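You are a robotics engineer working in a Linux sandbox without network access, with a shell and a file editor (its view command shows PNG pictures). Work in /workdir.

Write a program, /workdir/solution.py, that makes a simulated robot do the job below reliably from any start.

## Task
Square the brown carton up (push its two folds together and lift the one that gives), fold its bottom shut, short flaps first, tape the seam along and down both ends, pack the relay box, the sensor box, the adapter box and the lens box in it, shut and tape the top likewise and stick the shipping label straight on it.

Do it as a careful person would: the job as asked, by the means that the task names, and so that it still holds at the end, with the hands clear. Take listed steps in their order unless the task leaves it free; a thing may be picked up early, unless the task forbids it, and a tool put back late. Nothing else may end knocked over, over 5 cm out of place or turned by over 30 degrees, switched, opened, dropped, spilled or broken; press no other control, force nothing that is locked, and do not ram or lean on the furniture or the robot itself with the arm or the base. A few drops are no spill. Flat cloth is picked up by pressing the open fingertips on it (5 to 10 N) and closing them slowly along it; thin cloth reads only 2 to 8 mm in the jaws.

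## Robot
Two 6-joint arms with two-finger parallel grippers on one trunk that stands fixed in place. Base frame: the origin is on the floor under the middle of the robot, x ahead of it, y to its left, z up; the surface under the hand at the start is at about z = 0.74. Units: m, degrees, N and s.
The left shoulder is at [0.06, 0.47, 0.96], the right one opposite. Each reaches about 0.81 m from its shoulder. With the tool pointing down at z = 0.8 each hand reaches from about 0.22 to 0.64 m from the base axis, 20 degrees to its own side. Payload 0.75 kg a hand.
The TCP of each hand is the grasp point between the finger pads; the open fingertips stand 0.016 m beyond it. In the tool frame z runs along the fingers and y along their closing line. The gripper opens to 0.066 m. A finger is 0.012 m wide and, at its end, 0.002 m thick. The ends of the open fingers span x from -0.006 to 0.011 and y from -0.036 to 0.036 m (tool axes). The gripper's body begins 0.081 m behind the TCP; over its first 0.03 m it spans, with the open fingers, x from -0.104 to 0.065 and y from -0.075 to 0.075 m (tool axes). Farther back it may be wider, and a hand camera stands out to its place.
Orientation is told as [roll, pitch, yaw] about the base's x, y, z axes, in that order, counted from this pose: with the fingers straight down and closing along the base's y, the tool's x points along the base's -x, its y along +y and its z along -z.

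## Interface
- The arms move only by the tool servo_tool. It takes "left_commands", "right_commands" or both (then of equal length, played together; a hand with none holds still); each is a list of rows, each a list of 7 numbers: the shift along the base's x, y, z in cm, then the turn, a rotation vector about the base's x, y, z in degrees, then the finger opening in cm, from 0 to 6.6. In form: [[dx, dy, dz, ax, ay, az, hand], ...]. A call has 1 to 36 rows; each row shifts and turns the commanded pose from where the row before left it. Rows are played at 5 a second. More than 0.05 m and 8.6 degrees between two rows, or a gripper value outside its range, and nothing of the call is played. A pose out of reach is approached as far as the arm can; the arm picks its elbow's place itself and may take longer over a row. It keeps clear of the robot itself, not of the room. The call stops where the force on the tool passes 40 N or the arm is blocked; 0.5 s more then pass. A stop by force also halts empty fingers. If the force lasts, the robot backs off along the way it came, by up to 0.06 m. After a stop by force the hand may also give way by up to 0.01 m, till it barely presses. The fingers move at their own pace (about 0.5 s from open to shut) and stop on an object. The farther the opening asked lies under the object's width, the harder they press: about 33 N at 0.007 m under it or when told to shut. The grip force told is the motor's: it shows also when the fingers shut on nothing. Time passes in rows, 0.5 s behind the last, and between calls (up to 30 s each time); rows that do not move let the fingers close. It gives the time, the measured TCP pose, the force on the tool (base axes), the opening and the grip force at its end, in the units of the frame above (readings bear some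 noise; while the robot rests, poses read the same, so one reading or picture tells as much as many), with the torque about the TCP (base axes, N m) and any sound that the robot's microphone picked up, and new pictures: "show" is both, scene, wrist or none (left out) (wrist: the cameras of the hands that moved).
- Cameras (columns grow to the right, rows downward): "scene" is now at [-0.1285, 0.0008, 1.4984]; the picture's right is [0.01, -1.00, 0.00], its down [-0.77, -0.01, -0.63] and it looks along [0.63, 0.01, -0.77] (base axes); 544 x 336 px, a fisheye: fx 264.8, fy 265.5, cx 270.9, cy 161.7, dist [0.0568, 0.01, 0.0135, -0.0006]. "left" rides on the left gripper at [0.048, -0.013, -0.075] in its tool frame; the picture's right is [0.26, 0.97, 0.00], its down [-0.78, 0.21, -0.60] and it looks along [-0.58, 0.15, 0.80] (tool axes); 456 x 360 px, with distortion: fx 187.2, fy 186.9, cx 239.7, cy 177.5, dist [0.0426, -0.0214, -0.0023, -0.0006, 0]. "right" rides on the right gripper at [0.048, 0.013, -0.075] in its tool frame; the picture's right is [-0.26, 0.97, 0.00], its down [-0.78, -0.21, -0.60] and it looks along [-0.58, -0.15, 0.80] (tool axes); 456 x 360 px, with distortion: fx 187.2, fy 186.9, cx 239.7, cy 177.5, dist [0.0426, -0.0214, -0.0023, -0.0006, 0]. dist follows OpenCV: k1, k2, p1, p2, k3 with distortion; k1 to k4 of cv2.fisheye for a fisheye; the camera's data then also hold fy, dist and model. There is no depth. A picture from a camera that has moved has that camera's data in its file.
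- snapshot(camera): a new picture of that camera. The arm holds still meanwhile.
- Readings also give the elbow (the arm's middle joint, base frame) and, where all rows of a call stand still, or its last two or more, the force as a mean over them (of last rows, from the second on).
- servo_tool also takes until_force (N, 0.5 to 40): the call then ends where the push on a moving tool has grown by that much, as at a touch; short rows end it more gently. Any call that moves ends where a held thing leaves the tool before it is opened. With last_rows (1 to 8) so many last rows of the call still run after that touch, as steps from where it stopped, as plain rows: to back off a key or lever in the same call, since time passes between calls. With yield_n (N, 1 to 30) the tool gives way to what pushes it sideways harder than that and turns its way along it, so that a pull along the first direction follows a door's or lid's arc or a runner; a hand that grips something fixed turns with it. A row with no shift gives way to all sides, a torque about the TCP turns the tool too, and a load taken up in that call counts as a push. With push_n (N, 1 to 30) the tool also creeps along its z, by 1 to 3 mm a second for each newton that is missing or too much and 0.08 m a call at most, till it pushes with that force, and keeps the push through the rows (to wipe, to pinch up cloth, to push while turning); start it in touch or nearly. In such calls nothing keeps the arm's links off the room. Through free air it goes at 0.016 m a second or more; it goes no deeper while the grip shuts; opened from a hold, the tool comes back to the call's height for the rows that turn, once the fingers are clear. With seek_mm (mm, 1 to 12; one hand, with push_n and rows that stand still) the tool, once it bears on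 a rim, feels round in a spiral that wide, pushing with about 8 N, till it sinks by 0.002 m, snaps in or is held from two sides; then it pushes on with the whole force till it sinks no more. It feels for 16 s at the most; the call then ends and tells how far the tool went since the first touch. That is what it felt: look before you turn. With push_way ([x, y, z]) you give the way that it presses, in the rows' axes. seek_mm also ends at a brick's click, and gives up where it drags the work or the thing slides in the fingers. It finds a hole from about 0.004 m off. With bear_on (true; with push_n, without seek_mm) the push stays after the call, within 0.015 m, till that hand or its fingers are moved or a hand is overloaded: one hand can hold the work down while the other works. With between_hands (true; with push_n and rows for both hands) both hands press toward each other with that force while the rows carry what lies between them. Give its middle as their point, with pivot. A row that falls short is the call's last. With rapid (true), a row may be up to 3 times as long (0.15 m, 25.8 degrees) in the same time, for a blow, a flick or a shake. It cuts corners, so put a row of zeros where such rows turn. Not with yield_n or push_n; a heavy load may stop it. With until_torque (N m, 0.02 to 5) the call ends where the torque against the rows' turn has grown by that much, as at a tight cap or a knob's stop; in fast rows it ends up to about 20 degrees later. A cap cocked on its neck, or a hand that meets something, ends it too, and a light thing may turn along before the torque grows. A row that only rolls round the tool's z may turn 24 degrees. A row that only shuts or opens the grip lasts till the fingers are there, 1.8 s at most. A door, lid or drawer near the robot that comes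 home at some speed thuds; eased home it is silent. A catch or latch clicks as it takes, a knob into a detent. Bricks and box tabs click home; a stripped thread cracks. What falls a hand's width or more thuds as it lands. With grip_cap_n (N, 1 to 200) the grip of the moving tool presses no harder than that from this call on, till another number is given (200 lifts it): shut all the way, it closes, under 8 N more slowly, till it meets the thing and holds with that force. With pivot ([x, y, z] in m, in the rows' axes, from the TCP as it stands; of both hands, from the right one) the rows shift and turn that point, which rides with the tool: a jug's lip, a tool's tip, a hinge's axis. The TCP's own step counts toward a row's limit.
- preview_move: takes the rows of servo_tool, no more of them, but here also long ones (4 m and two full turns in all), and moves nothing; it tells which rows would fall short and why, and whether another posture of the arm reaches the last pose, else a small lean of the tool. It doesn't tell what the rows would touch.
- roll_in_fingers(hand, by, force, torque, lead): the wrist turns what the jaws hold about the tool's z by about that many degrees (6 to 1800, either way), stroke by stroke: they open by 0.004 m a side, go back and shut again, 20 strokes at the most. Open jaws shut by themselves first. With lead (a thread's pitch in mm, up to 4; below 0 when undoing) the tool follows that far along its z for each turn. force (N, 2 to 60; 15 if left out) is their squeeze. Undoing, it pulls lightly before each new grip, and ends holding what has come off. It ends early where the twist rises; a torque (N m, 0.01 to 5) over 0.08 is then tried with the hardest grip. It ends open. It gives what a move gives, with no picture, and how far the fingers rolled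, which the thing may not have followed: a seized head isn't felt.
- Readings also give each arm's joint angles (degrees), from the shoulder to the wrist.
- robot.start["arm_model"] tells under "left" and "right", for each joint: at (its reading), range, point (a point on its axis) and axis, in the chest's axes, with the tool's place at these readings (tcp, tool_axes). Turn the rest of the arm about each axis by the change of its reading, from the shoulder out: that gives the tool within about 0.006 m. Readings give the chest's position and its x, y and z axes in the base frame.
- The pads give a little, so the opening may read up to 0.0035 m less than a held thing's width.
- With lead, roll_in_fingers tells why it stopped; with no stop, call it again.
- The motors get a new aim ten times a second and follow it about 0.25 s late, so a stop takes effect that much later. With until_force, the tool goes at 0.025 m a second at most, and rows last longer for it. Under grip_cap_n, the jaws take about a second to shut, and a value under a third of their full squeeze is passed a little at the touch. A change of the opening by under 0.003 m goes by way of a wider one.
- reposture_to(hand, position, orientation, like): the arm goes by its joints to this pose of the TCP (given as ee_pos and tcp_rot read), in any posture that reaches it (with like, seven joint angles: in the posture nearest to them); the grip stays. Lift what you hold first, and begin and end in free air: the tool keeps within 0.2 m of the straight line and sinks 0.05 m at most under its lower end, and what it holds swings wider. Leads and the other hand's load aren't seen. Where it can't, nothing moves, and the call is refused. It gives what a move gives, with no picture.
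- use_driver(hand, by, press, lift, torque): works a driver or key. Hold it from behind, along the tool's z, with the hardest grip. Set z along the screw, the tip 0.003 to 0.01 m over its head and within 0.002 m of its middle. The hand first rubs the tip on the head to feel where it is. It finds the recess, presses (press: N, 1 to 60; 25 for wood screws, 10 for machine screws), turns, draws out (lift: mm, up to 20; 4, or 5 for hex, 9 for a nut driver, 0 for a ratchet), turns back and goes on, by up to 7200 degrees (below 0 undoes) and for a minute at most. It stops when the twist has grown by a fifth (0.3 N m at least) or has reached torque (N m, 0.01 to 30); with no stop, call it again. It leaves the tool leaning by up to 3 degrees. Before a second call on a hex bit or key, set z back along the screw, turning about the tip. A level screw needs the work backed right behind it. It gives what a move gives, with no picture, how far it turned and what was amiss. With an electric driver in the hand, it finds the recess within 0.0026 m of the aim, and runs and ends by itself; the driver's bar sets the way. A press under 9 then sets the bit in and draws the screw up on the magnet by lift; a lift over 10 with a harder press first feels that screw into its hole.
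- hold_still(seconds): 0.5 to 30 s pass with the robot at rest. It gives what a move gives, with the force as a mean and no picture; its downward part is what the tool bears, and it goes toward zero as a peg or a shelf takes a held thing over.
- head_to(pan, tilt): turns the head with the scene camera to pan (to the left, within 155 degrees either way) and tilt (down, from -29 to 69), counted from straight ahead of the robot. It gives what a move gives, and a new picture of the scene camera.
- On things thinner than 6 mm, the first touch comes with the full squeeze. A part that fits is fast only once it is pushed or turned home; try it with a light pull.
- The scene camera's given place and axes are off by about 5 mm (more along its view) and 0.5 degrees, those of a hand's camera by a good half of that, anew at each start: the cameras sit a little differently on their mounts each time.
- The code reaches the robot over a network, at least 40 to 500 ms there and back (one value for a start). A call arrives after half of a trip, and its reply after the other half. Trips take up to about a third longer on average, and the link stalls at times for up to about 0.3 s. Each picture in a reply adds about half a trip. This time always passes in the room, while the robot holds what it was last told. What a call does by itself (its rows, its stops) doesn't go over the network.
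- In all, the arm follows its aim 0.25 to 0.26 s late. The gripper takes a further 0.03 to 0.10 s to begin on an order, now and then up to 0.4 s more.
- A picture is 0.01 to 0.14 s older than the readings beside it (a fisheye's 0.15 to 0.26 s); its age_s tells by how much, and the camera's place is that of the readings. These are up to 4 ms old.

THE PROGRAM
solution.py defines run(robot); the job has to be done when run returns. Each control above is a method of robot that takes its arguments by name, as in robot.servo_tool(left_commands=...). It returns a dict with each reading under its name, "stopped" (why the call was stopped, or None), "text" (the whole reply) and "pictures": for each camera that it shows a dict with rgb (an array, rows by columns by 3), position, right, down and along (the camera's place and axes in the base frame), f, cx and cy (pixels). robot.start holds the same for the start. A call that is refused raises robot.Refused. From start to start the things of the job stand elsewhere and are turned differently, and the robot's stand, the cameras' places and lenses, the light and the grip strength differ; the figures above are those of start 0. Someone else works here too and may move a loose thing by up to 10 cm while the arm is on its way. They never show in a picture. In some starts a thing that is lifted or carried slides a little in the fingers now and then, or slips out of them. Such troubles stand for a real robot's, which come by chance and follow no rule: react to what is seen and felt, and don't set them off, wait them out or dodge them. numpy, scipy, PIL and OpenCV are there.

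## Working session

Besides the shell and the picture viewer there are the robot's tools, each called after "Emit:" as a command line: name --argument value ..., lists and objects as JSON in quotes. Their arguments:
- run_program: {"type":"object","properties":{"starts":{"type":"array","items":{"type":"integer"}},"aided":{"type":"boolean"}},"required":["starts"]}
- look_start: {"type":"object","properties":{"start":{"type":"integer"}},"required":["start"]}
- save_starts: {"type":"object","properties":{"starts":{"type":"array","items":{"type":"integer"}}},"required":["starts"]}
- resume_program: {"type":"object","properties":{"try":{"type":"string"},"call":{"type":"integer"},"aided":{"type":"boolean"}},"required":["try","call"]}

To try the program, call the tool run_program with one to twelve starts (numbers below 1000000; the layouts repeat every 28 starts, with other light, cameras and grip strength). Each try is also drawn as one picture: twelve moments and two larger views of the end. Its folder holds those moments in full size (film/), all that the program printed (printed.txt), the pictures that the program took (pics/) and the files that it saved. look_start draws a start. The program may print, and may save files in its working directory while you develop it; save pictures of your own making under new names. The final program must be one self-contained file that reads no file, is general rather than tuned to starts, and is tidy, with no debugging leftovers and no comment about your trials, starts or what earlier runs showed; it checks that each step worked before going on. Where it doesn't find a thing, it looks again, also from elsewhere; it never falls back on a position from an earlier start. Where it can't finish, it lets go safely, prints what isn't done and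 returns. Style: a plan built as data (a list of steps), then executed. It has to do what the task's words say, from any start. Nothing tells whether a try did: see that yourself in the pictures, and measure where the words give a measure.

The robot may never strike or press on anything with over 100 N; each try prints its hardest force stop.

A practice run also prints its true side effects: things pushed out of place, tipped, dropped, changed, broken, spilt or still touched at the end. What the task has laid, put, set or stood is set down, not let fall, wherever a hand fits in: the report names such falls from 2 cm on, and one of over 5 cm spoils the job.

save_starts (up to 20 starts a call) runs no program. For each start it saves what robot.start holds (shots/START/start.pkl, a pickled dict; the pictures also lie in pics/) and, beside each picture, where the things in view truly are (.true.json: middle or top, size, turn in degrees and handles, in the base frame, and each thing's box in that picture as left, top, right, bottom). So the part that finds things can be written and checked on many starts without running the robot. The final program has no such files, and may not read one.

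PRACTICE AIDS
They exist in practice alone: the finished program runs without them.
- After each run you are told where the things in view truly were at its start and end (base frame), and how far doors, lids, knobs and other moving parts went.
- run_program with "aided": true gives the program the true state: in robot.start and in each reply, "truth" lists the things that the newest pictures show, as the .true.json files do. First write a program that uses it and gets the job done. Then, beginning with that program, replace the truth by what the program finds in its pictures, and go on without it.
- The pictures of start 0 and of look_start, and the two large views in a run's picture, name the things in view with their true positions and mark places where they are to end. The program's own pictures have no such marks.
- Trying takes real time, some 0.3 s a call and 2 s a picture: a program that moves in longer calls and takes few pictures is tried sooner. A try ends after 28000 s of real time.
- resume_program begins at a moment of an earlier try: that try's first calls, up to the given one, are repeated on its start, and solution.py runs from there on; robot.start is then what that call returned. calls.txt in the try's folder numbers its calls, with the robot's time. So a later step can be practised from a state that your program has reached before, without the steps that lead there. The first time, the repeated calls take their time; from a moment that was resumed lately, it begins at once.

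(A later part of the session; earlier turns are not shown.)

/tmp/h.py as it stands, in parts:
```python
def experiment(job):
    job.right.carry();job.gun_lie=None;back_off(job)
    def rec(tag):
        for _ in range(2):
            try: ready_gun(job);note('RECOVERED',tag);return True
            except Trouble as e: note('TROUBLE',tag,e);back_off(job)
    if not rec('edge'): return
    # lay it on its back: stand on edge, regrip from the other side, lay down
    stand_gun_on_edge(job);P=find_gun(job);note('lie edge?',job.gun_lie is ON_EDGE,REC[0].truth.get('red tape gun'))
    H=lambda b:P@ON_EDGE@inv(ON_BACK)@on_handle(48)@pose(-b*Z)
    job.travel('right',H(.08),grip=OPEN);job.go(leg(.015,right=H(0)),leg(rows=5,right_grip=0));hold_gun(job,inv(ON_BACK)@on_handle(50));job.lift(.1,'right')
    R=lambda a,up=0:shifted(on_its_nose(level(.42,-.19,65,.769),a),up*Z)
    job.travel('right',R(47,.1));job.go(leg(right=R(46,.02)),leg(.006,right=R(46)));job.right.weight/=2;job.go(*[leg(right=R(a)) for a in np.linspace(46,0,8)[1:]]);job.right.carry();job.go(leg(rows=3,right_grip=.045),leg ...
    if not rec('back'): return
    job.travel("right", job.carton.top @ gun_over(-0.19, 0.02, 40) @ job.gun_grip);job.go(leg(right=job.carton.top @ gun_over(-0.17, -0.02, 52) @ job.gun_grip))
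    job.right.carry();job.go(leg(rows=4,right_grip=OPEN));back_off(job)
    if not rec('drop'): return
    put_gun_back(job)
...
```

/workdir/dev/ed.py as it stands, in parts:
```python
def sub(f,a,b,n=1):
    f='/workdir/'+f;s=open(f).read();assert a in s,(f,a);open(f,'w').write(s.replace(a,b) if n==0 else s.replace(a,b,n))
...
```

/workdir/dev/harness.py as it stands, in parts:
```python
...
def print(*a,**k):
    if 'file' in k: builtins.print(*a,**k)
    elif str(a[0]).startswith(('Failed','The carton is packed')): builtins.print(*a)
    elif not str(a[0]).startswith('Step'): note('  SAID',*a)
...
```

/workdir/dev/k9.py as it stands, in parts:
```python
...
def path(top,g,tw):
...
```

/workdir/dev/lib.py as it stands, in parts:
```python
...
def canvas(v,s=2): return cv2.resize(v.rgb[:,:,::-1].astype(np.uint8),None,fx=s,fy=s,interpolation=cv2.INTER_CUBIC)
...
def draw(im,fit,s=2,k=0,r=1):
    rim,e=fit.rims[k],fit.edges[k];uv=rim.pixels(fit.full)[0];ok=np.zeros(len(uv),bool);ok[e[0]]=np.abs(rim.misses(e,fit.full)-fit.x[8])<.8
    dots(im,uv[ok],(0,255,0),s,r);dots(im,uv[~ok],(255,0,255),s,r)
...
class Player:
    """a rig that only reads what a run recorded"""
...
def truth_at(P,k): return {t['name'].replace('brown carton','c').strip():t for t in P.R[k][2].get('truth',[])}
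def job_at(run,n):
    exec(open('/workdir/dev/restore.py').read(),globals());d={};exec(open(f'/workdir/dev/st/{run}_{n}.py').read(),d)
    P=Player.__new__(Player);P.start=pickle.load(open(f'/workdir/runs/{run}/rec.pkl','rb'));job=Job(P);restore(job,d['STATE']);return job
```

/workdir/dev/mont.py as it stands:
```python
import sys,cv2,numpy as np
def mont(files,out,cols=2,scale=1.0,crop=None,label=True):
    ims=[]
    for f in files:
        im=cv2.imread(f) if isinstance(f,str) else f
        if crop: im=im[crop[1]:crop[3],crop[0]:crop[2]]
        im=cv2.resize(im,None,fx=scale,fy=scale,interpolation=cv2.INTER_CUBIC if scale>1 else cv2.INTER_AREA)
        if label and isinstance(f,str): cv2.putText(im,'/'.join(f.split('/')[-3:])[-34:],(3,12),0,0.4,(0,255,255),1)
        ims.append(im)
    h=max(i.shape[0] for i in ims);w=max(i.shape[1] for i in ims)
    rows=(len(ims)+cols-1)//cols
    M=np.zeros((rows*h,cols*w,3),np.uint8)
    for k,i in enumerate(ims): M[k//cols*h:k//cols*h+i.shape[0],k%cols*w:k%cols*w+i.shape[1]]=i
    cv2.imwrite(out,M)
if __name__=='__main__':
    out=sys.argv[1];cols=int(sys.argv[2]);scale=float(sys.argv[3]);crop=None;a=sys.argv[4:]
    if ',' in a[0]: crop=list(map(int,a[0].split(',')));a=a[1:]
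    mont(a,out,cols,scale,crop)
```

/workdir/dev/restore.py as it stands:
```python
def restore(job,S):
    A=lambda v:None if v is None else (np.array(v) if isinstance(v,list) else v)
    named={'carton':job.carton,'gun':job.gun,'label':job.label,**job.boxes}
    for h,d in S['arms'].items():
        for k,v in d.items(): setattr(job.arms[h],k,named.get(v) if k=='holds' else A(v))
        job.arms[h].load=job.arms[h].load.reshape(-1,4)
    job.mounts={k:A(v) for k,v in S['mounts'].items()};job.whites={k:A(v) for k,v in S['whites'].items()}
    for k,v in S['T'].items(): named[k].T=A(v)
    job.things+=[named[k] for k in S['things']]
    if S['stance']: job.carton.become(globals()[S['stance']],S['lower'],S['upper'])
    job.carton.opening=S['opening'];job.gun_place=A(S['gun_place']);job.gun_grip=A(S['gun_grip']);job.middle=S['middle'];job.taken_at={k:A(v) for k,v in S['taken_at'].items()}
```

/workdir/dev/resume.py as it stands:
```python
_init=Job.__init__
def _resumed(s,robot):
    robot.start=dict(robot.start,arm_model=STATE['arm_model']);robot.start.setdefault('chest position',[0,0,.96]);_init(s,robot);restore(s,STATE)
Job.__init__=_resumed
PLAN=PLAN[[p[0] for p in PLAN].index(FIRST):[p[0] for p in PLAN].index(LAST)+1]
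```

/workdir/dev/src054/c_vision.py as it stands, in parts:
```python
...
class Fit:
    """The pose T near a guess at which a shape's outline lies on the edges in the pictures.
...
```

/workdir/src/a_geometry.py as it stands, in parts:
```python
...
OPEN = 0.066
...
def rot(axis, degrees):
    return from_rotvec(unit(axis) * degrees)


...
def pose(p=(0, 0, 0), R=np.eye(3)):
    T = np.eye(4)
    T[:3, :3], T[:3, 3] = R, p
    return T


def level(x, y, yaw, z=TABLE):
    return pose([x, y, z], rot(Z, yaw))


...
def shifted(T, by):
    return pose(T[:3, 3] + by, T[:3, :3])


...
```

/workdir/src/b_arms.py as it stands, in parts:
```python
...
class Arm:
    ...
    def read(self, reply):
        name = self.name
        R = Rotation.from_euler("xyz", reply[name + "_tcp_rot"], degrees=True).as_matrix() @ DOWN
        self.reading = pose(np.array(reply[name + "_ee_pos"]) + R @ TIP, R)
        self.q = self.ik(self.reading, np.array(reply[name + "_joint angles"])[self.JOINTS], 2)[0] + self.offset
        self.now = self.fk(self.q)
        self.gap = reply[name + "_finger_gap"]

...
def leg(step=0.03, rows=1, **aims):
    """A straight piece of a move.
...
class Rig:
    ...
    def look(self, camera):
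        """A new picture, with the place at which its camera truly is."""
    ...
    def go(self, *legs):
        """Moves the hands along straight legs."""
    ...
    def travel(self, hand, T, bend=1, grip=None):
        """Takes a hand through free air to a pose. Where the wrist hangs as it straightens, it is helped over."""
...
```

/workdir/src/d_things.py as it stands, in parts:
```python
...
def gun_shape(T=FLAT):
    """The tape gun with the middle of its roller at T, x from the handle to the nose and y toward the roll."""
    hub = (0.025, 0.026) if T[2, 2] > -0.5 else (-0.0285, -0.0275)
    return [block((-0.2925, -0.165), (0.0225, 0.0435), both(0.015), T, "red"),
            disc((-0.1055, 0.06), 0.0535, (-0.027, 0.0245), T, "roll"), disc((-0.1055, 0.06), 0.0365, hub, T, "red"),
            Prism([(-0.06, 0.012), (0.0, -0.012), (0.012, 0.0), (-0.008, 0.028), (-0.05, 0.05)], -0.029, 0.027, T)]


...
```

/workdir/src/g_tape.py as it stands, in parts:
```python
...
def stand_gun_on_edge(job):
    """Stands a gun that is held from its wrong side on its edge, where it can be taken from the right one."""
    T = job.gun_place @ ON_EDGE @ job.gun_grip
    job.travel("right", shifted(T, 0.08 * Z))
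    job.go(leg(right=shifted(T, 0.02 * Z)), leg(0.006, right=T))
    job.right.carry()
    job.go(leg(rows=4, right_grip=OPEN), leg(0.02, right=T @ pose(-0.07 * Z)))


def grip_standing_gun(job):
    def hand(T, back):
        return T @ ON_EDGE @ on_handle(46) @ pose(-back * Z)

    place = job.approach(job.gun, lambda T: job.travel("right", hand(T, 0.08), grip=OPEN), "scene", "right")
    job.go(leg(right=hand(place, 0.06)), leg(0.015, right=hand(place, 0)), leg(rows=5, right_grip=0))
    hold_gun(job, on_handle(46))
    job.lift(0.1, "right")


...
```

```bash
cd /workdir; python3 - <<'E'
import sys;sys.path.insert(0,'dev')
from ed import *
sub('src/g_tape.py','job.travel("right", shifted(T, 0.08 * Z))\n    job.go(leg(right=shifted(T, 0.02 * Z)), leg(0.006','job.travel("right", shifted(T, 0.08 * Z), -1)\n    job.go(leg(right=shifted(T, 0.02 * Z)), leg(0.006',1)
sub('src/g_tape.py','job.travel("right", hand(T, 0.08), grip=OPEN), "scene", "right")','job.travel("right", hand(T, 0.08), -1, OPEN), "scene", "right")',1)
s=open('/tmp/h.py').read().replace("job.travel('right',H(.08),grip=OPEN)","job.travel('right',H(.08),-1,grip=OPEN)")
open('/tmp/h.py','w').write(s)
E
cat dev/ed.py; grep -n "travel" src/g_tape.py | head -5; sh dev/make.sh dev/restore.py dev/st/054_start72_109.py /tmp/h.py dev/resume.py
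```

```text
def sub(f,a,b,n=1):
    f='/workdir/'+f;s=open(f).read();assert a in s,(f,a);open(f,'w').write(s.replace(a,b) if n==0 else s.replace(a,b,n))
def cut(f,a,b,new):
    """replaces from the start of a up to the start of b"""
    f='/workdir/'+f;s=open(f).read();i=s.index(a);j=s.index(b,i+1) if b else len(s);open(f,'w').write(s[:i]+new+s[j:])
66:    place = job.approach(job.gun, lambda T: job.travel("right", shifted(on_its_nose(T, 0), 0.055 * Z), grip=0.045))
86:    job.travel("right", shifted(T, 0.08 * Z), -1)
96:    place = job.approach(job.gun, lambda T: job.travel("right", hand(T, 0.08), -1, OPEN), "scene", "right")
119:    job.travel("right", raised(47, 0.1))
180:            job.travel("left", over_seam(carton, 0.078, 0.06), grip=OPEN)
```

Emit:
resume_program --try "054_start72" --call 109 --aided true

```text
start 72: the program ran to its end; ended at 432 s after 36 calls; force stops 0; side effects: ship carton back bottom is still touched; ship carton front bottom is still touched; picture: runs/055_start72/film.png
truly, at the start (base frame, m): relay box middle [0.465, 0.231, 0.755], turned 0.0 degrees; brown carton inside top [0.394, 0.018, 0.818], turned -118.0 degrees; sensor box middle [0.311, 0.225, 0.756], turned 22.0 degrees; adapter box middle [0.615, 0.098, 0.757], turned -100.0 degrees; lens box middle [0.632, 0.215, 0.762], turned 11.0 degrees; shipping label middle [0.65, -0.138, 0.815], turned -93.0 degrees; brown carton back bottom flap middle [0.283, -0.092, 0.751], turned to 0.0 degrees (shut 90.0, open 0.0); brown carton back wall middle [0.361, -0.135, 0.751], turned to 178.0 degrees (shut 90.0, open 0.0); brown carton front bottom flap middle [0.355, 0.039, 0.742], turned to 0.0 degrees (shut 90.0, open 0.0); brown carton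 left bottom flap middle [0.373, 0.064, 0.748], turned to 0.0 degrees (shut 90.0, open 0.0); brown carton left wall middle [0.447, 0.024, 0.748], turned to 2.0 degrees (shut 90.0, open 0.0); brown carton back top flap middle [0.44, -0.177, 0.751], turned to 0.0 degrees (shut 90.0, open 0.0); brown carton front top flap middle [0.511, -0.045, 0.742], turned to 0.0 degrees (shut 90.0, open 0.0); brown carton left top flap middle [0.522, -0.017, 0.748], turned to 0.0 degrees (shut 90.0, open 0.0); red tape gun middle [0.459, -0.313, 0.769], turned 5.0 degrees
truly, at the end (base frame, m): brown carton middle [0.288, -0.014, 0.866], turned -103.0 degrees; relay box middle [0.465, 0.231, 0.755], turned 0.0 degrees; brown carton inside top [0.363, -0.031, 0.911], turned -103.0 degrees; sensor box middle [0.311, 0.225, 0.756], turned 22.0 degrees; adapter box middle [0.615, 0.098, 0.757], turned -100.0 degrees; lens box middle [0.632, 0.215, 0.762], turned 11.0 degrees; shipping label middle [0.65, -0.138, 0.815], turned -93.0 degrees; brown carton left bottom flap middle [0.378, 0.036, 0.914], turned to 89.1 degrees (shut 90.0, open 0.0); brown carton left wall middle [0.386, 0.074, 0.866], turned to 90.1 degrees (shut 90.0, open 0.0); brown carton back bottom flap middle [0.401, -0.039, 0.925], turned to 78.6 degrees (shut 90.0, open 0.0); brown carton front bottom flap middle [0.324, -0.023, 0.923], turned to 81.6 degrees (shut 90.0, open 0.0); brown carton back wall middle [0.438, -0.047, 0.866], turned to 89.9 degrees (shut 90.0, open 0.0); brown carton right bottom flap middle [0.348, -0.098, 0.914], turned to 89.2 degrees (shut 90.0, open 0.0); brown carton left top flap middle [0.386, 0.074, 0.782], turned to -0.0 degrees (shut 90.0, open 0.0); brown carton back top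 flap middle [0.437, -0.047, 0.778], turned to 0.9 degrees (shut 90.0, open 0.0); brown carton right wall middle [0.34, -0.135, 0.866], turned to 90.1 degrees (shut 90.0, open 0.0)
truly, parts that move: brown carton back bottom flap turns from 90 (shut) to 0 (open) degrees: 0 at the start, -1.5 to 90.3 on the way, 78.6 at the end; brown carton back wall turns from 90 (shut) to 0 (open) degrees: 178 at the start, 45 to 178 on the way, 89.9 at the end; brown carton front bottom flap turns from 90 (shut) to 0 (open) degrees: 0 at the start, -1.5 to 90.3 on the way, 81.6 at the end; brown carton left bottom flap turns from 90 (shut) to 0 (open) degrees: 0 at the start, 0 to 138.9 on the way, 89.1 at the end; brown carton left wall turns from 90 (shut) to 0 (open) degrees: 2 at the start, 2 to 135 on the way, 90.1 at the end; brown carton back top flap turns from 90 (shut) to 0 (open) degrees: 0 at the start, -1 to 1.1 on the way, 0.9 at the end; brown carton front top flap turns from 90 (shut) to 0 (open) degrees: 0 at the start, 0 to 3.5 on the way, 0.4 at the end; brown carton left top flap turns from 90 (shut) to 0 (open) degrees: 0 at the start, 0 to 0 on the way, -0 at the end
The carton is packed, taped and labelled.
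```

```bash
cd /workdir; cat runs/055_start72/log.txt | cut -c1-260 | head -80; ls runs/055_start72/pics | tail -30
```

```text
#0 == x t=0 22:10:08
#2 resync right [0.087 1.091] [  3. -15. 127.  27.  68. -52.] [  0. -22. 117.  25.  86. -47.]
#4   lies [('(506.4 -556.9 769.0 y-55.5)', np.float64(0.24), 21), ('(316.6 -182.9 769.0 y127.8)', np.float64(0.25), 22), ('(769.2 -227.3 769.0 y78.3)', np.float64(0.11), 9), ('(300.1 -188.1 769.0 y131.2)', np.float64(0.36), 34), ('(470.7 -145.6 769.0 y-16.9)',
#5   see tape gun (225.3 -134.8 769.0 y119.5) q0.55 n54 
#6   see tape gun (225.5 -134.7 769.0 y119.4) q0.57 n55 
#6 route right 36 -30 -0.011 [0.067 0.019]
#9   see tape gun (234.7 -133.9 769.0 y117.3) q0.18 n66 err [-35. -21.] -9
#9 look again for tape gun
#10 route right 0 -30 0.003 [0.019 0.067]
#12   see tape gun (225.4 -134.6 769.0 y119.4) q0.55 n53 
#12 route right 36 -30 -0.011 [0.067 0.019]
#13   ! ["right hand out of reach, approached as far as the arm can: row 20 (row 20: the arm can't take that pose from this posture; short by 0.006 m and 2.0 de"]
#14   trim right [-6.6 -3.7  1.6]
#16 TROUBLE edge the tape gun is not in the fingers
#18   ! ["right hand out of reach, approached as far as the arm can: row 9 (row 9: the arm can't take that pose from this posture; short by 0.009 m and 3.0 degr"]
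#19   ! ["right hand out of reach, approached as far as the arm can: row 1 (row 1: the arm can't take that pose from this posture; short by 0.022 m and 6.0 degr"]
#19 resync strayed right [   7.  -31.  130. -104.   -5.  117.] [  0. -22. 117.  25.  86. -47.]
#22   lies [('(265.5 -134.2 769.0 y138.7)', np.float64(0.28), 26), ('(265.1 -133.9 769.0 y138.7)', np.float64(0.26), 24), ('(276.0 -161.9 769.0 y142.0)', np.float64(0.35), 36), ('(287.1 -168.1 769.0 y141.6)', np.float64(0.31), 32), ('(212.9 -142.2 769.0 y135.8
#23   see tape gun (213.5 -142.6 769.0 y135.7) q0.60 n67 
#24   see tape gun (214.1 -141.9 769.0 y135.5) q0.61 n68 
#24 route right 36 -30 -0.004 [0.083 0.019]
#25   ! ["right hand out of reach, approached as far as the arm can: row 20 (row 20: the arm can't take that pose from this posture; short by 0.018 m and 4.0 de"]
#25 resync strayed right [-30. -43. 133. -41.  -4.  26.] [  -4.   -0.  144. -106.  -62.   96.]
#26 route right 36 -30 -0.001 [0.173 0.019]
#27   trim right [-1.1 -4.8  1.2]
#29   see tape gun (211.6 -141.5 769.0 y136.0) q0.26 n97 err [-29. -31.] -3
#29 look again for tape gun
#30 route right 0 -30 0.003 [0.019 0.083]
#32   see tape gun (213.8 -141.8 769.0 y135.5) q0.62 n70 
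#32 route right 36 -30 -0.004 [0.083 0.019]
#35 TROUBLE edge the tape gun is not in the fingers
#36 END t=432 22:14:00
145_scene.json
145_scene.png
146_scene.json
146_scene.png
147_scene.json
147_scene.png
149_scene.json
149_scene.png
150_right.json
150_right.png
154_scene.json
154_scene.png
165_scene.json
165_scene.png
166_scene.json
166_scene.png
167_scene.json
167_scene.png
171_scene.json
171_scene.png
172_right.json
172_right.png
175_scene.json
175_scene.png
```

View /workdir/runs/055_start72/film.png

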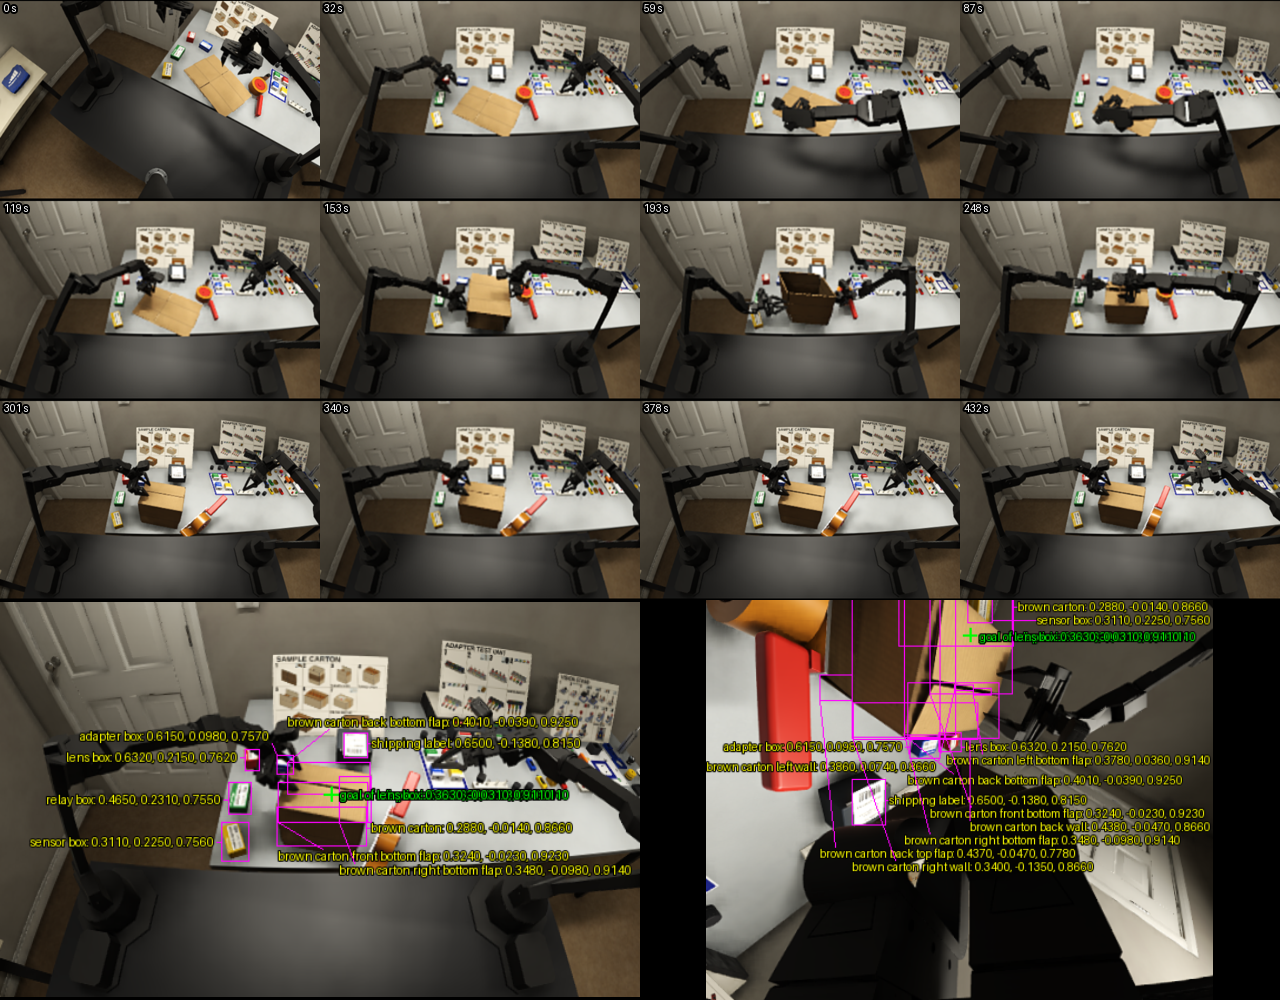

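```bash
cd /workdir; cat dev/lib.py; sed -n 1,12p runs/055_start72/log.txt | cut -c1-900; python3 - <<'E'
from PIL import Image
a=Image.open('runs/055_start72/pics/145_scene.png').crop((200,130,400,270)).resize((800,560),Image.LANCZOS)
b=Image.open('runs/055_start72/pics/150_right.png').resize((709,560))
c=Image.new('RGB',(1509,560));c.paste(a,(0,0));c.paste(b,(800,0));c.save('/tmp/a.png')
E
```

```text
import json,pickle,glob,sys,time,os
def note(*a,**k): print(*a)
for f in sorted(glob.glob('/workdir/src/*.py')): exec(compile(open(f).read(),f,'exec'))
sys.path.insert(0,'/workdir/dev')
from mont import mont
np.set_printoptions(precision=4,suppress=True,linewidth=200)
def loadv(f,white=None):
    c=json.load(open(f[:-4]+'.json')); c['rgb']=cv2.imread(f)[:,:,::-1].copy(); v=View(c); v.balance(v.table_colour() if white is None else white); return v
def canvas(v,s=2): return cv2.resize(v.rgb[:,:,::-1].astype(np.uint8),None,fx=s,fy=s,interpolation=cv2.INTER_CUBIC)
def dots(im,uv,col,s=2,r=1):
    for p in np.reshape(uv,(-1,2)):
        if np.abs(p).max()<5000: cv2.circle(im,(int((p[0]+.5)*s*8-4),int((p[1]+.5)*s*8-4)),int(r*8),col,-1,cv2.LINE_AA,3)
def draw(im,fit,s=2,k=0,r=1):
    rim,e=fit.rims[k],fit.edges[k];uv=rim.pixels(fit.full)[0];ok=np.zeros(len(uv),bool);ok[e[0]]=np.abs(rim.misses(e,fit.full)-fit.x[8])<.8
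    dots(im,uv[ok],(0,255,0),s,r);dots(im,uv[~ok],(255,0,255),s,r)
def recs(run):
    f=open(sorted(glob.glob(f'/workdir/runs/{run}*'))[0]+'/rec.pkl','rb');out=[]
    while True:
        try: out.append(pickle.load(f))
        except EOFError: return out
def show(T): return '(%.1f %.1f %.1f y%.1f)'%(*(T[:3,3]*1000),yaw_of(T))
class Player:
    """a rig that only reads what a run recorded"""
    Refused=KeyError
    def __init__(s,run): s.R=recs(run);s.start=s.R[0];s.k=0
    def snapshot(s,camera): return s.R[s.k][2]
def shots_of(run,upto=None):
    P=Player(run);rig=Rig(P);out=[]
    for k in range(1,upto or len(P.R)):
        P.k=k;n,kw,r=P.R[k]
        if n=='snapshot':
            c=kw['camera'];v=rig.look(c);out.append((c,rig.arms[c].q if c in HANDS else None,v))
        else: rig.take(r)
    return rig,out,P
def rig22(run):
    """rig for old runs on start 22 with the calibration of 041"""
    if not os.path.exists('/tmp/c22.pkl'):
        rig,S,P=shots_of('041_start22');adjust(rig,S[:-1],locate(S[0][2],flat_carton(),level(.4,-.05,0),.16,45).T)
        pickle.dump((rig.mounts,{h:a.offset for h,a in rig.arms.items()},rig.whites),open('/tmp/c22.pkl','wb'))
    m,o,w=pickle.load(open('/tmp/c22.pkl','rb'));P=Player(run);rig=Rig(P);rig.mounts=m;rig.whites=w
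    for h in HANDS: rig.arms[h].offset=o[h]
    return rig,P
def view_at(rig,P,k):
    for j in range(max(1,k-6),k): rig.readings.update(P.R[j][2])
    P.k=k;return rig.look(P.R[k][1]['camera'])
def truth_at(P,k): return {t['name'].replace('brown carton','c').strip():t for t in P.R[k][2].get('truth',[])}
def job_at(run,n):
    exec(open('/workdir/dev/restore.py').read(),globals());d={};exec(open(f'/workdir/dev/st/{run}_{n}.py').read(),d)
    P=Player.__new__(Player);P.start=pickle.load(open(f'/workdir/runs/{run}/rec.pkl','rb'));job=Job(P);restore(job,d['STATE']);return job
#0 == x t=0 22:10:08
#2 resync right [0.087 1.091] [  3. -15. 127.  27.  68. -52.] [  0. -22. 117.  25.  86. -47.]
#4   lies [('(506.4 -556.9 769.0 y-55.5)', np.float64(0.24), 21), ('(316.6 -182.9 769.0 y127.8)', np.float64(0.25), 22), ('(769.2 -227.3 769.0 y78.3)', np.float64(0.11), 9), ('(300.1 -188.1 769.0 y131.2)', np.float64(0.36), 34), ('(470.7 -145.6 769.0 y-16.9)', np.float64(0.29), 16), ('(226.0 -134.4 769.0 y119.3)', np.float64(0.56), 54)] None
#5   see tape gun (225.3 -134.8 769.0 y119.5) q0.55 n54 
#6   see tape gun (225.5 -134.7 769.0 y119.4) q0.57 n55 
#6 route right 36 -30 -0.011 [0.067 0.019]
#9   see tape gun (234.7 -133.9 769.0 y117.3) q0.18 n66 err [-35. -21.] -9
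#9 look again for tape gun
#10 route right 0 -30 0.003 [0.019 0.067]
#12   see tape gun (225.4 -134.6 769.0 y119.4) q0.55 n53 
#12 route right 36 -30 -0.011 [0.067 0.019]
#13   ! ["right hand out of reach, approached as far as the arm can: row 20 (row 20: the arm can't take that pose from this posture; short by 0.006 m and 2.0 de"]
```

View /tmp/a.png

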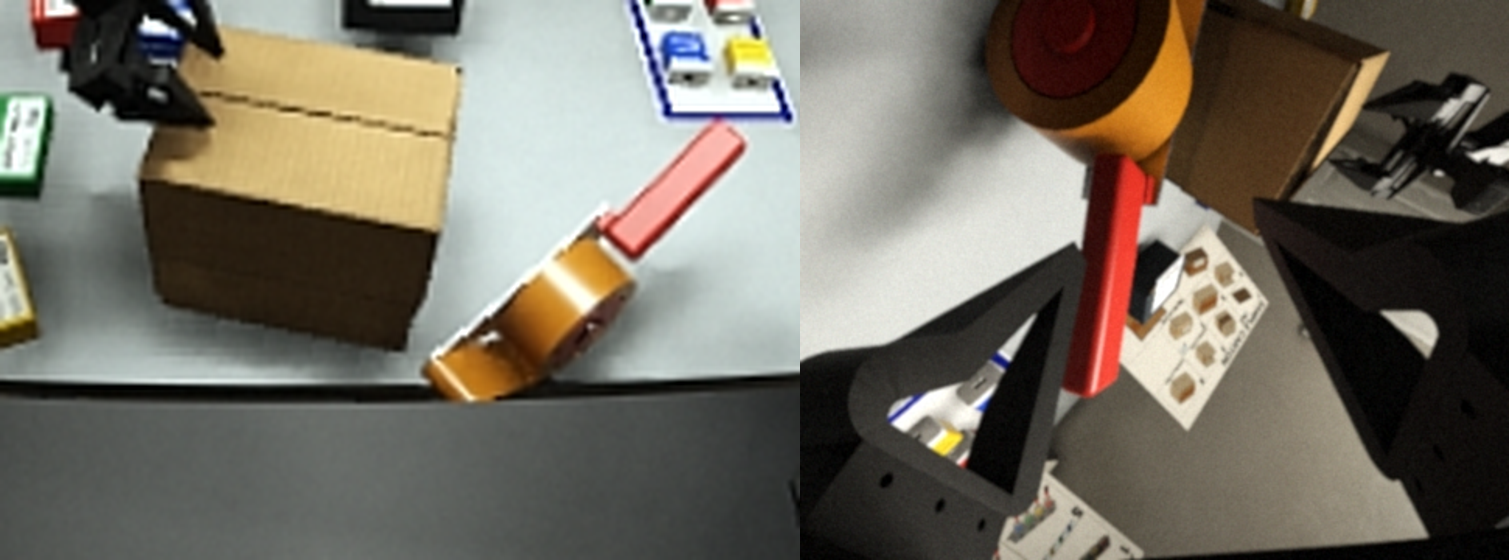

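```bash
cd /workdir; cat src/c_vision.py | sed -n 60,260p; cat dev/harness.py | head -80
```

```text
    def balance(self, white):
        even = (self.rgb / white).astype(np.float32)
        self.hue, self.saturation, self.value = cv2.split(cv2.cvtColor(even, cv2.COLOR_RGB2HSV))

    def map(self, colour):
        """How much each pixel has this colour, from 0 to 1."""
        if colour not in self.maps:
            grey = 1 - ramp(self.saturation, 0.2, 0.06)
            if colour == "light":
                share = grey * (0.6 + 0.4 * ramp(self.value, 0.36, 0.08)) * ramp(self.value, 0.14, 0.04)
            elif colour == "white":
                share = grey * ramp(self.value, 0.75, 0.1)
            elif colour == "bright":
                share = np.maximum(ramp(self.value, 0.36, 0.08), ramp(self.saturation * self.value, 0.08, 0.03))
            else:
                hue, width, saturation, value = COLOURS[colour]
                share = ((1 - ramp(np.abs(wrap(self.hue - hue)), width, 4))
                         * ramp(self.saturation, saturation, 0.06) * ramp(self.value, value, 0.04))
            self.maps[colour] = cv2.GaussianBlur(share, (0, 0), 0.6)
        return self.maps[colour]


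class Rim:
    """Points on the outline that a shape, a list of prisms, shows to a camera.

    The outline is that against a background of the colour named behind. With none named,
    it is the outline of each coloured part against whatever else.
    """

    def __init__(self, shape, T, view, spacing=3.0, behind="light"):
        eye = at(inv(T), view.T[:3, 3])
        self.view, self.behind = view, behind
        points, ways, colours = [], [], []
        for body in shape:
            for a, b in body.edges if body.colour else ():
                pixel = np.linalg.norm(a - eye) / view.focal[0]
                count = int(np.linalg.norm(b - a) / pixel / spacing + 0.7)
                points += [a + (b - a) * (k + 0.5) / count for k in range(count)]
                ways += [b - a] * count
                colours += [body.colour] * count
        points, ways, colours = np.array(points), unit(ways), np.array(colours)
        across = unit(np.cross(ways, points - eye)) * np.linalg.norm(points - eye, axis=1)[:, None] / view.focal[0]

        def covered(*offsets):
            depths = np.array([[body.depth(eye, points + o * across) for body in shape] for o in offsets]).min(0)
            alike = np.array([(colours == body.colour) | bool(behind) for body in shape])
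            return np.any((depths < 0.97) | (alike & np.isfinite(depths)), 0)

        left, right = covered(-2, -0.05), covered(2, 0.05)
        keep = left != right
        self.points, self.colours = points[keep], colours[keep]
        self.ways = (ways * np.where(right, -1, 1)[:, None])[keep]

    def pixels(self, T, camera=None):
        """Where the points are in the picture, and the way out of the shape there."""
        spots = self.view.project(self.points @ np.swapaxes(T[..., :3, :3], -1, -2) + T[..., None, :3, 3], camera)
        ahead = (self.points + 0.001 * self.ways) @ np.swapaxes(T[..., :3, :3], -1, -2) + T[..., None, :3, 3]
        along = self.view.project(ahead, camera) - spots + 1e-9
        return spots, unit(along[..., ::-1] * [1, -1])

    def own_colour(self, pixels):
        """How much the picture has each point's colour at its pixels; the points run along the last axis but one."""
        shares = [sample(self.view.map(colour), pixels) * (self.colours == colour) for colour in set(self.colours)]
        return sum(shares, np.zeros(pixels.shape[:-1]))

    def background(self, pixels):
        return sample(self.view.map(self.behind), pixels) if self.behind else 1 - self.own_colour(pixels)

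    def shown(self, T):
        """Which points have no black thing, such as an arm, on or beside them."""
        spots, out = self.pixels(T)
        return sample(self.view.map("bright"), spots + np.array([-2, 2])[:, None, None] * out).min(0) > 0.5

    def score(self, poses, gap):
        """For each pose, the part of the outline that has the shape inside it and the background outside."""
        spots, out = self.pixels(poses)
        inner, outer = spots - gap * out, spots + gap * out
        inside, outside = self.own_colour(inner), self.background(outer)
        return np.mean(inside * outside - 0.3 * self.own_colour(outer), -1)

    def edges(self, T, reach, camera=None):
        """Finds the edge of the shape within reach pixels of each point: which points, where, and its normal."""
        spots, out = self.pixels(T, camera)
        offsets = np.arange(-reach - 2, reach + 2.1, 0.5)
        line = spots + offsets[:, None, None] * out
        inside, outside = self.own_colour(line), self.background(line)
        rgb = sample(self.view.rgb, line)
        slope = np.linalg.norm(rgb[5:-3] - rgb[3:-5], axis=-1)
        fitting = np.maximum(inside[:-8], inside[2:-6]) * np.maximum(outside[8:], outside[6:-2])
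        offsets = offsets[4:-4, None]
        best, each = np.argmax(fitting * slope / (1 + (offsets / reach) ** 2), 0), np.arange(len(spots))
        weights = np.maximum(slope - 0.5 * slope[best, each], 0) * (np.abs(offsets - offsets[best, 0]) < 1.3) + 1e-9
        found = fitting[best, each] > 0.35
        place = spots + out * (np.sum(weights * offsets, 0) / weights.sum(0))[:, None]
        return found, place[found], out[found]

    def misses(self, edges, T, camera=None):
        found, place, out = edges
        return np.sum((place - self.view.project(at(T, self.points[found]), camera)) * out, 1)


def improve(misses, x, spread, scale):
    """Robust Gauss-Newton steps on misses in pixels; spread is how far each unknown is expected to lie from 0."""
    spread, free = np.array(spread, float), np.flatnonzero(spread)
    now = misses(x)
    J = np.column_stack([(misses(x + 0.01 * spread * (np.arange(len(x)) == k)) - now) / 0.01 for k in free])
    step, scaled = np.zeros(len(free)), x[free] / spread[free]
    for _ in range(5):
        weights = 0.5 / (1 + ((now + J @ step) / scale) ** 2) / max(1.0, scale) ** 2
        step = -np.linalg.solve(J.T @ (J * weights[:, None]) + np.eye(len(free)), J.T @ (weights * now) + scaled)
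    x = x.copy()
    x[free] += step * spread[free]
    return x


def nudge(x):
    """The pose given by a shift and a rotation vector; two more numbers, if given, skew y along x and along z."""
    T = pose(x[:3], from_rotvec(x[3:6]))
    if len(x) > 6:
        T[:3, 0] += T[:3, 1] * np.radians(x[6])
        T[:3, 2] += T[:3, 1] * np.radians(x[7])
    return T


def on_table(shift=0.02, turn=10.0, skew=0.0, lean=0.0):
    """The freedom of a thing that rests on the table, as a spread for fit."""
    return [shift, shift, 0, 0, 0, turn, skew, lean]


class Fit:
    """The pose T near a guess at which a shape's outline lies on the edges in the pictures.

    Its quality is the part of the outline, as far as nothing dark hides it, that does so.
    """

    def __init__(self, views, shape, guess, spread, reach=4, behind="light", pivot=np.zeros(3)):
        def moved(x):
            return guess @ pose(pivot) @ nudge(x) @ pose(-pivot)

        x, spread = np.zeros(9), [*spread, 0.3]
        for reach in [reach * 0.6 ** k for k in range(8) if reach * 0.6 ** k > 3] + [3, 2.5, 2]:
            self.rims = [Rim(shape, moved(x), view, 2.0, behind) for view in views]
            self.edges = [rim.edges(moved(x), reach) for rim in self.rims]
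            x = improve(lambda v: self.misses(moved(v)) - v[8], x, spread, max(0.5, reach / 3))
        self.T, self.lean = moved(x[:6]), x[7]
        self.count = int(np.sum(np.abs(self.misses(moved(x)) - x[8]) < 0.9))
        shown = sum(np.sum(found | rim.shown(moved(x))) for rim, (found, _, _) in zip(self.rims, self.edges))
        self.quality = self.count / max(shown, 0.4 * sum(len(rim.points) for rim in self.rims), 1)
        self.x, self.full = x, moved(x)  #D

    def misses(self, T):
        return np.concatenate([rim.misses(edges, T) for rim, edges in zip(self.rims, self.edges)])


def search(view, shape, centre, shift, turn, behind="light"):
    """The few poses on a grid about a level pose at which a shape suits the picture best."""
    pixel = np.linalg.norm(centre[:3, 3] - view.T[:3, 3]) / view.focal[0]
    size = max(np.linalg.norm(body.corners[:, :2], axis=1).max() for body in shape)
    step = max(2 * pixel, min(shift / 12, size / 6))
    steps = np.arange(-round(shift / step), round(shift / step) + 1) * step
    shifts = np.stack(np.meshgrid(steps, steps, 0.0), -1).reshape(-1, 3)
    count, found = round(np.radians(turn) * size / step), []
    for angle in np.arange(-count, count + 1) * np.degrees(step / size):
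        T = centre @ pose(R=rot(Z, angle))
        poses = np.repeat(T[None], len(shifts), 0)
        poses[:, :3, 3] += shifts
        scores = Rim(shape, T, view, size / pixel / 6, behind).score(poses, 0.7 * step / pixel)
        found += [(scores[k], poses[k]) for k in np.argsort(-scores)[:2]]
    return [T for _, T in sorted(found, key=lambda entry: -entry[0])[:4]], 1.5 * step / pixel + 1


def locate(view, shape, centre, shift, turn, spread=on_table(), behind="light"):
    """Searches for a shape and fits it."""
    guesses, reach = search(view, shape, centre, shift, turn, behind)
    return max((Fit([view], shape, T, spread, reach, behind) for T in guesses), key=lambda fit: fit.quality)



import json,pickle,time
np.set_printoptions(precision=4,suppress=True,linewidth=220)
_log=[];_said=set();REC=[]
def note(*a,once=0):
    n=REC[0].n if REC else 0
    if once:
        if (a[:2],n) in _said: return
        _said.add((a[:2],n))
    if not _log: _log.append(open('log.txt','w'))
    print(f'#{n}',*a,file=_log[0],flush=True)
def show(T): return '(%.1f %.1f %.1f y%.1f)'%(*(T[:3,3]*1000),yaw_of(T))
STD=('stops so far','taken','clock','left_','right_','chest','head pan','left joints','right joints','truth')
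class Rec:
    def __init__(s,robot):
        s._r=robot;s.Refused=robot.Refused;s._f=open('rec.pkl','wb');s.start=robot.start;s.n=0;s.truth={};s.clock=0;REC.append(s)
        pickle.dump(dict(s.start),s._f)
    def __getattr__(s,name):
        def call(**kw):
            r=dict(getattr(s._r,name)(**kw));s.n+=1;s.clock=r.get('clock',s.clock)
            if name=='snapshot': s.truth={t['name'].replace('brown carton','c').strip():t for t in r.get('truth',[])}
            x=[l[:150] for l in r['text'].split('\n') if l and not l.startswith(STD) and l!='heard: rip']
            if x: note('  !',x)
            pickle.dump((name,kw,r),s._f);s._f.flush();return r
        return call
def truth(n,k): return REC[0].truth.get(n,{}).get(k) if REC else None
def begin(words): note('==',words,'t=%.0f'%REC[0].clock,time.strftime('%X'))
def flaps_now(): return ' '.join(f"{''.join(w[0] for w in n.split()[1:3])}:{t['now']:.0f}" for n,t in sorted(REC[0].truth.items()) if 'now' in t and n.startswith('c '))
def seen(thing,fit):
    T=REC[0].truth;e=''
    if thing.name=='carton':
        t=T.get('c inside')
        if t and thing.stance is not None: e='err '+str(np.round((fit.T[:2,3]-t['top'][:2]-(thing.stance is ON_SIDE)*.045*fit.T[:2,0])*1000))+' %.0f'%wrap(yaw_of(fit.T)-t['yaw'],90)
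        e+=' '+flaps_now()
    else:
        t=T.get({'tape gun':'red tape gun','label':'shipping label'}.get(thing.name,thing.name))
        if t: e='err '+str(np.round((at(fit.T,[-.1415,.0495,0] if thing.name=='tape gun' else [0,0,0])[:2]-t['centre'][:2])*1000))+' %.0f'%wrap(yaw_of(fit.T)-t['yaw'],90)
    note('  see',thing.name,show(fit.T),'q%.2f n%d'%(fit.quality,fit.count),e)
def held(job,fit):
    K=inv(fit.T)@job.right.now;t=REC[0].truth.get('red tape gun')
    note('  held',(K[:3,3]*1000).round(),'g%.0f tw%.1f'%(np.degrees(np.arctan2(K[0,2],K[0,0])),np.degrees(np.arcsin(K[0,1]))),'q%.2f'%fit.quality,'gap%.1f'%(job.right.gap*1000),t and ((at(fit.T,[-.1415,.0495,0])-t['centre'])*1000).round())
def probe(job,tag):
    e=at(inv(job.carton.top)@job.right.now,job.right.contact);note('  ',tag,(e*1000).round(),job.sounds)
def grips(job,T): note('  grips',*[str((at(inv(T)@a.now,[-.0085,0,0])*1000).round(1))+'F%.0f'%np.linalg.norm(job.readings[h+'_wrist_force']) for h,a in job.arms.items()])
def tape_seen(job):
    v=job.look('scene');ys=np.arange(-.099,.1,.011)
    note('  tape',''.join(str(min(9,int(10*v.share('tape',at(job.carton.top,[(x,y,0) for x in(-.012,0,.012)]))))) for y in ys),'beside %.1f'%v.share('tape',at(job.carton.top,[(x,y,0) for x in(-.05,.05) for y in ys])))
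def flaps_seen(job):
    v=job.look('left');note('  flaps',[[round(v.share('card',at(job.carton.hinges,[on_flap(s*WIDTH/2*X,a,r,0)+y*Y for r in(.055,.068) for y in(-.09,-.06,-.03)])),1) for a in(-30,0,25,45)] for s in(-1,1)])
def ends_seen(job):
    for h,s in SIDE.items():
        tg=at(job.carton.top,[0,s*HALF_LENGTH,-.04]);eye=at(job.carton.top,[-.02,s*(HALF_LENGTH+.15),.09])
        job.travel(h,eye_pose(h,eye,tg,0),grip=OPEN);v=job.look(h)
        note('  end',h,''.join(str(min(9,int(10*v.share('tape',at(job.carton.top,[(x,s*HALF_LENGTH,z) for x in(-.012,0,.012)]))))) for z in np.arange(-.006,-.1,-.006)))
    job.park(*HANDS)
def in_hand(job,name):
    job.look('left');t=REC[0].truth.get(name+' box')
    if t: note('  in hand',(at(inv(job.left.now),t['centre'])*1000).round(),'gap%.1f'%(job.left.gap*1000))
def packed(job,name):
    job.look('left');note('  packed',*[(n[0],(at(inv(job.carton.T),t['centre'])*1000).round().tolist(),round(wrap(t['yaw']-yaw_of(job.carton.T),90))) for n,t in REC[0].truth.items() if n.endswith('box') and n[:-4]==name])
import builtins
def print(*a,**k):
    if 'file' in k: builtins.print(*a,**k)
    elif str(a[0]).startswith(('Failed','The carton is packed')): builtins.print(*a)
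    elif not str(a[0]).startswith('Step'): note('  SAID',*a)
_run=run
def run(robot): _run(Rec(robot));note('END t=%.0f'%REC[0].clock,time.strftime('%X'))
```

```bash
cd /workdir; cat > /tmp/t.py <<'E'
exec(open('/workdir/dev/lib.py').read())
job=job_at('054_start72',109)
P=Player('055_start72');job.robot=P
ks=[k for k in range(1,len(P.R)) if P.R[k][0]=='snapshot'];print([(k,P.R[k][1]['camera']) for k in ks])
def V(k):
    for j in range(1,k): job.readings.update(P.R[j][2])
    P.k=k;return job.look(P.R[k][1]['camera'])
vs=[V(6),V(9)];print(truth_at(P,9).get('red tape gun'))
best=None
for a in (30,38,46,54):
  for dx in (0,.02,.04):
    G=level(.225+dx,-.135,119.5,.769)@pose([0,0,-.012],rot(Y,a)@rot(X,-90))
    f=Fit(vs,gun_shape(),G,[.03,.03,.03,10,10,10,0,0],30)
    print(a,dx,round(f.quality,2),f.count,f.T[:3,3],f.T[:3,0],f.T[:3,1])
    if best is None or f.count>best.count: best=f
ims=[]
for k,v in enumerate(vs):
    im=canvas(v);draw(im,best,2,k);ims.append(im[:672])
cv2.imwrite('/tmp/a.png',np.hstack(ims)[:,400:])
E
python3 /tmp/t.py
```

```text
[(4, 'scene'), (5, 'scene'), (6, 'scene'), (8, 'scene'), (9, 'right'), (12, 'scene'), (22, 'scene'), (23, 'scene'), (24, 'scene'), (28, 'scene'), (29, 'right'), (32, 'scene')]
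{'name': 'red tape gun', 'centre': [0.291, -0.261, 0.817], 'size': [0.307, 0.125, 0.058], 'yaw': 126.0, 'tilt': 90, 'foot_top_z': [0.694, 0.94], 'handles': [[0.336, -0.324, 0.873]]}
30 0 0.42 148 [ 0.2244 -0.1329  0.7921] [-0.4914  0.7337 -0.4692] [ 0.2197 -0.4169 -0.882 ]
30 0.02 0.42 150 [ 0.2245 -0.1329  0.792 ] [-0.4907  0.7339 -0.4697] [ 0.2193 -0.4177 -0.8817]
30 0.04 0.42 147 [ 0.2255 -0.1323  0.7913] [-0.4866  0.7352 -0.4719] [ 0.2164 -0.4219 -0.8804]
38 0 0.43 148 [ 0.2243 -0.1329  0.7919] [-0.4906  0.7337 -0.4701] [ 0.221  -0.4171 -0.8816]
38 0.02 0.42 146 [ 0.2249 -0.1327  0.7915] [-0.4889  0.734  -0.4713] [ 0.2195 -0.4194 -0.8809]
38 0.04 0.42 148 [ 0.2255 -0.1323  0.7912] [-0.4861  0.7351 -0.4726] [ 0.2172 -0.4222 -0.8801]
46 0 0.42 149 [ 0.2245 -0.1329  0.7917] [-0.4899  0.7337 -0.4709] [ 0.221  -0.4179 -0.8812]
46 0.02 0.42 147 [ 0.2255 -0.1323  0.7911] [-0.486   0.7349 -0.473 ] [ 0.218  -0.4221 -0.8799]
46 0.04 0.42 148 [ 0.2258 -0.1321  0.7909] [-0.4847  0.7355 -0.4734] [ 0.2168 -0.4233 -0.8797]
54 0 0.32 107 [ 0.2144 -0.137   0.7713] [-0.4505  0.6696 -0.5905] [ 0.3993 -0.4404 -0.8041]
54 0.02 0.31 104 [ 0.2154 -0.1364  0.7693] [-0.4414  0.6675 -0.5997] [ 0.4026 -0.4499 -0.7971]
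54 0.04 0.3 101 [ 0.2156 -0.1363  0.7703] [-0.4416  0.6686 -0.5983] [ 0.3956 -0.4534 -0.7987]
```

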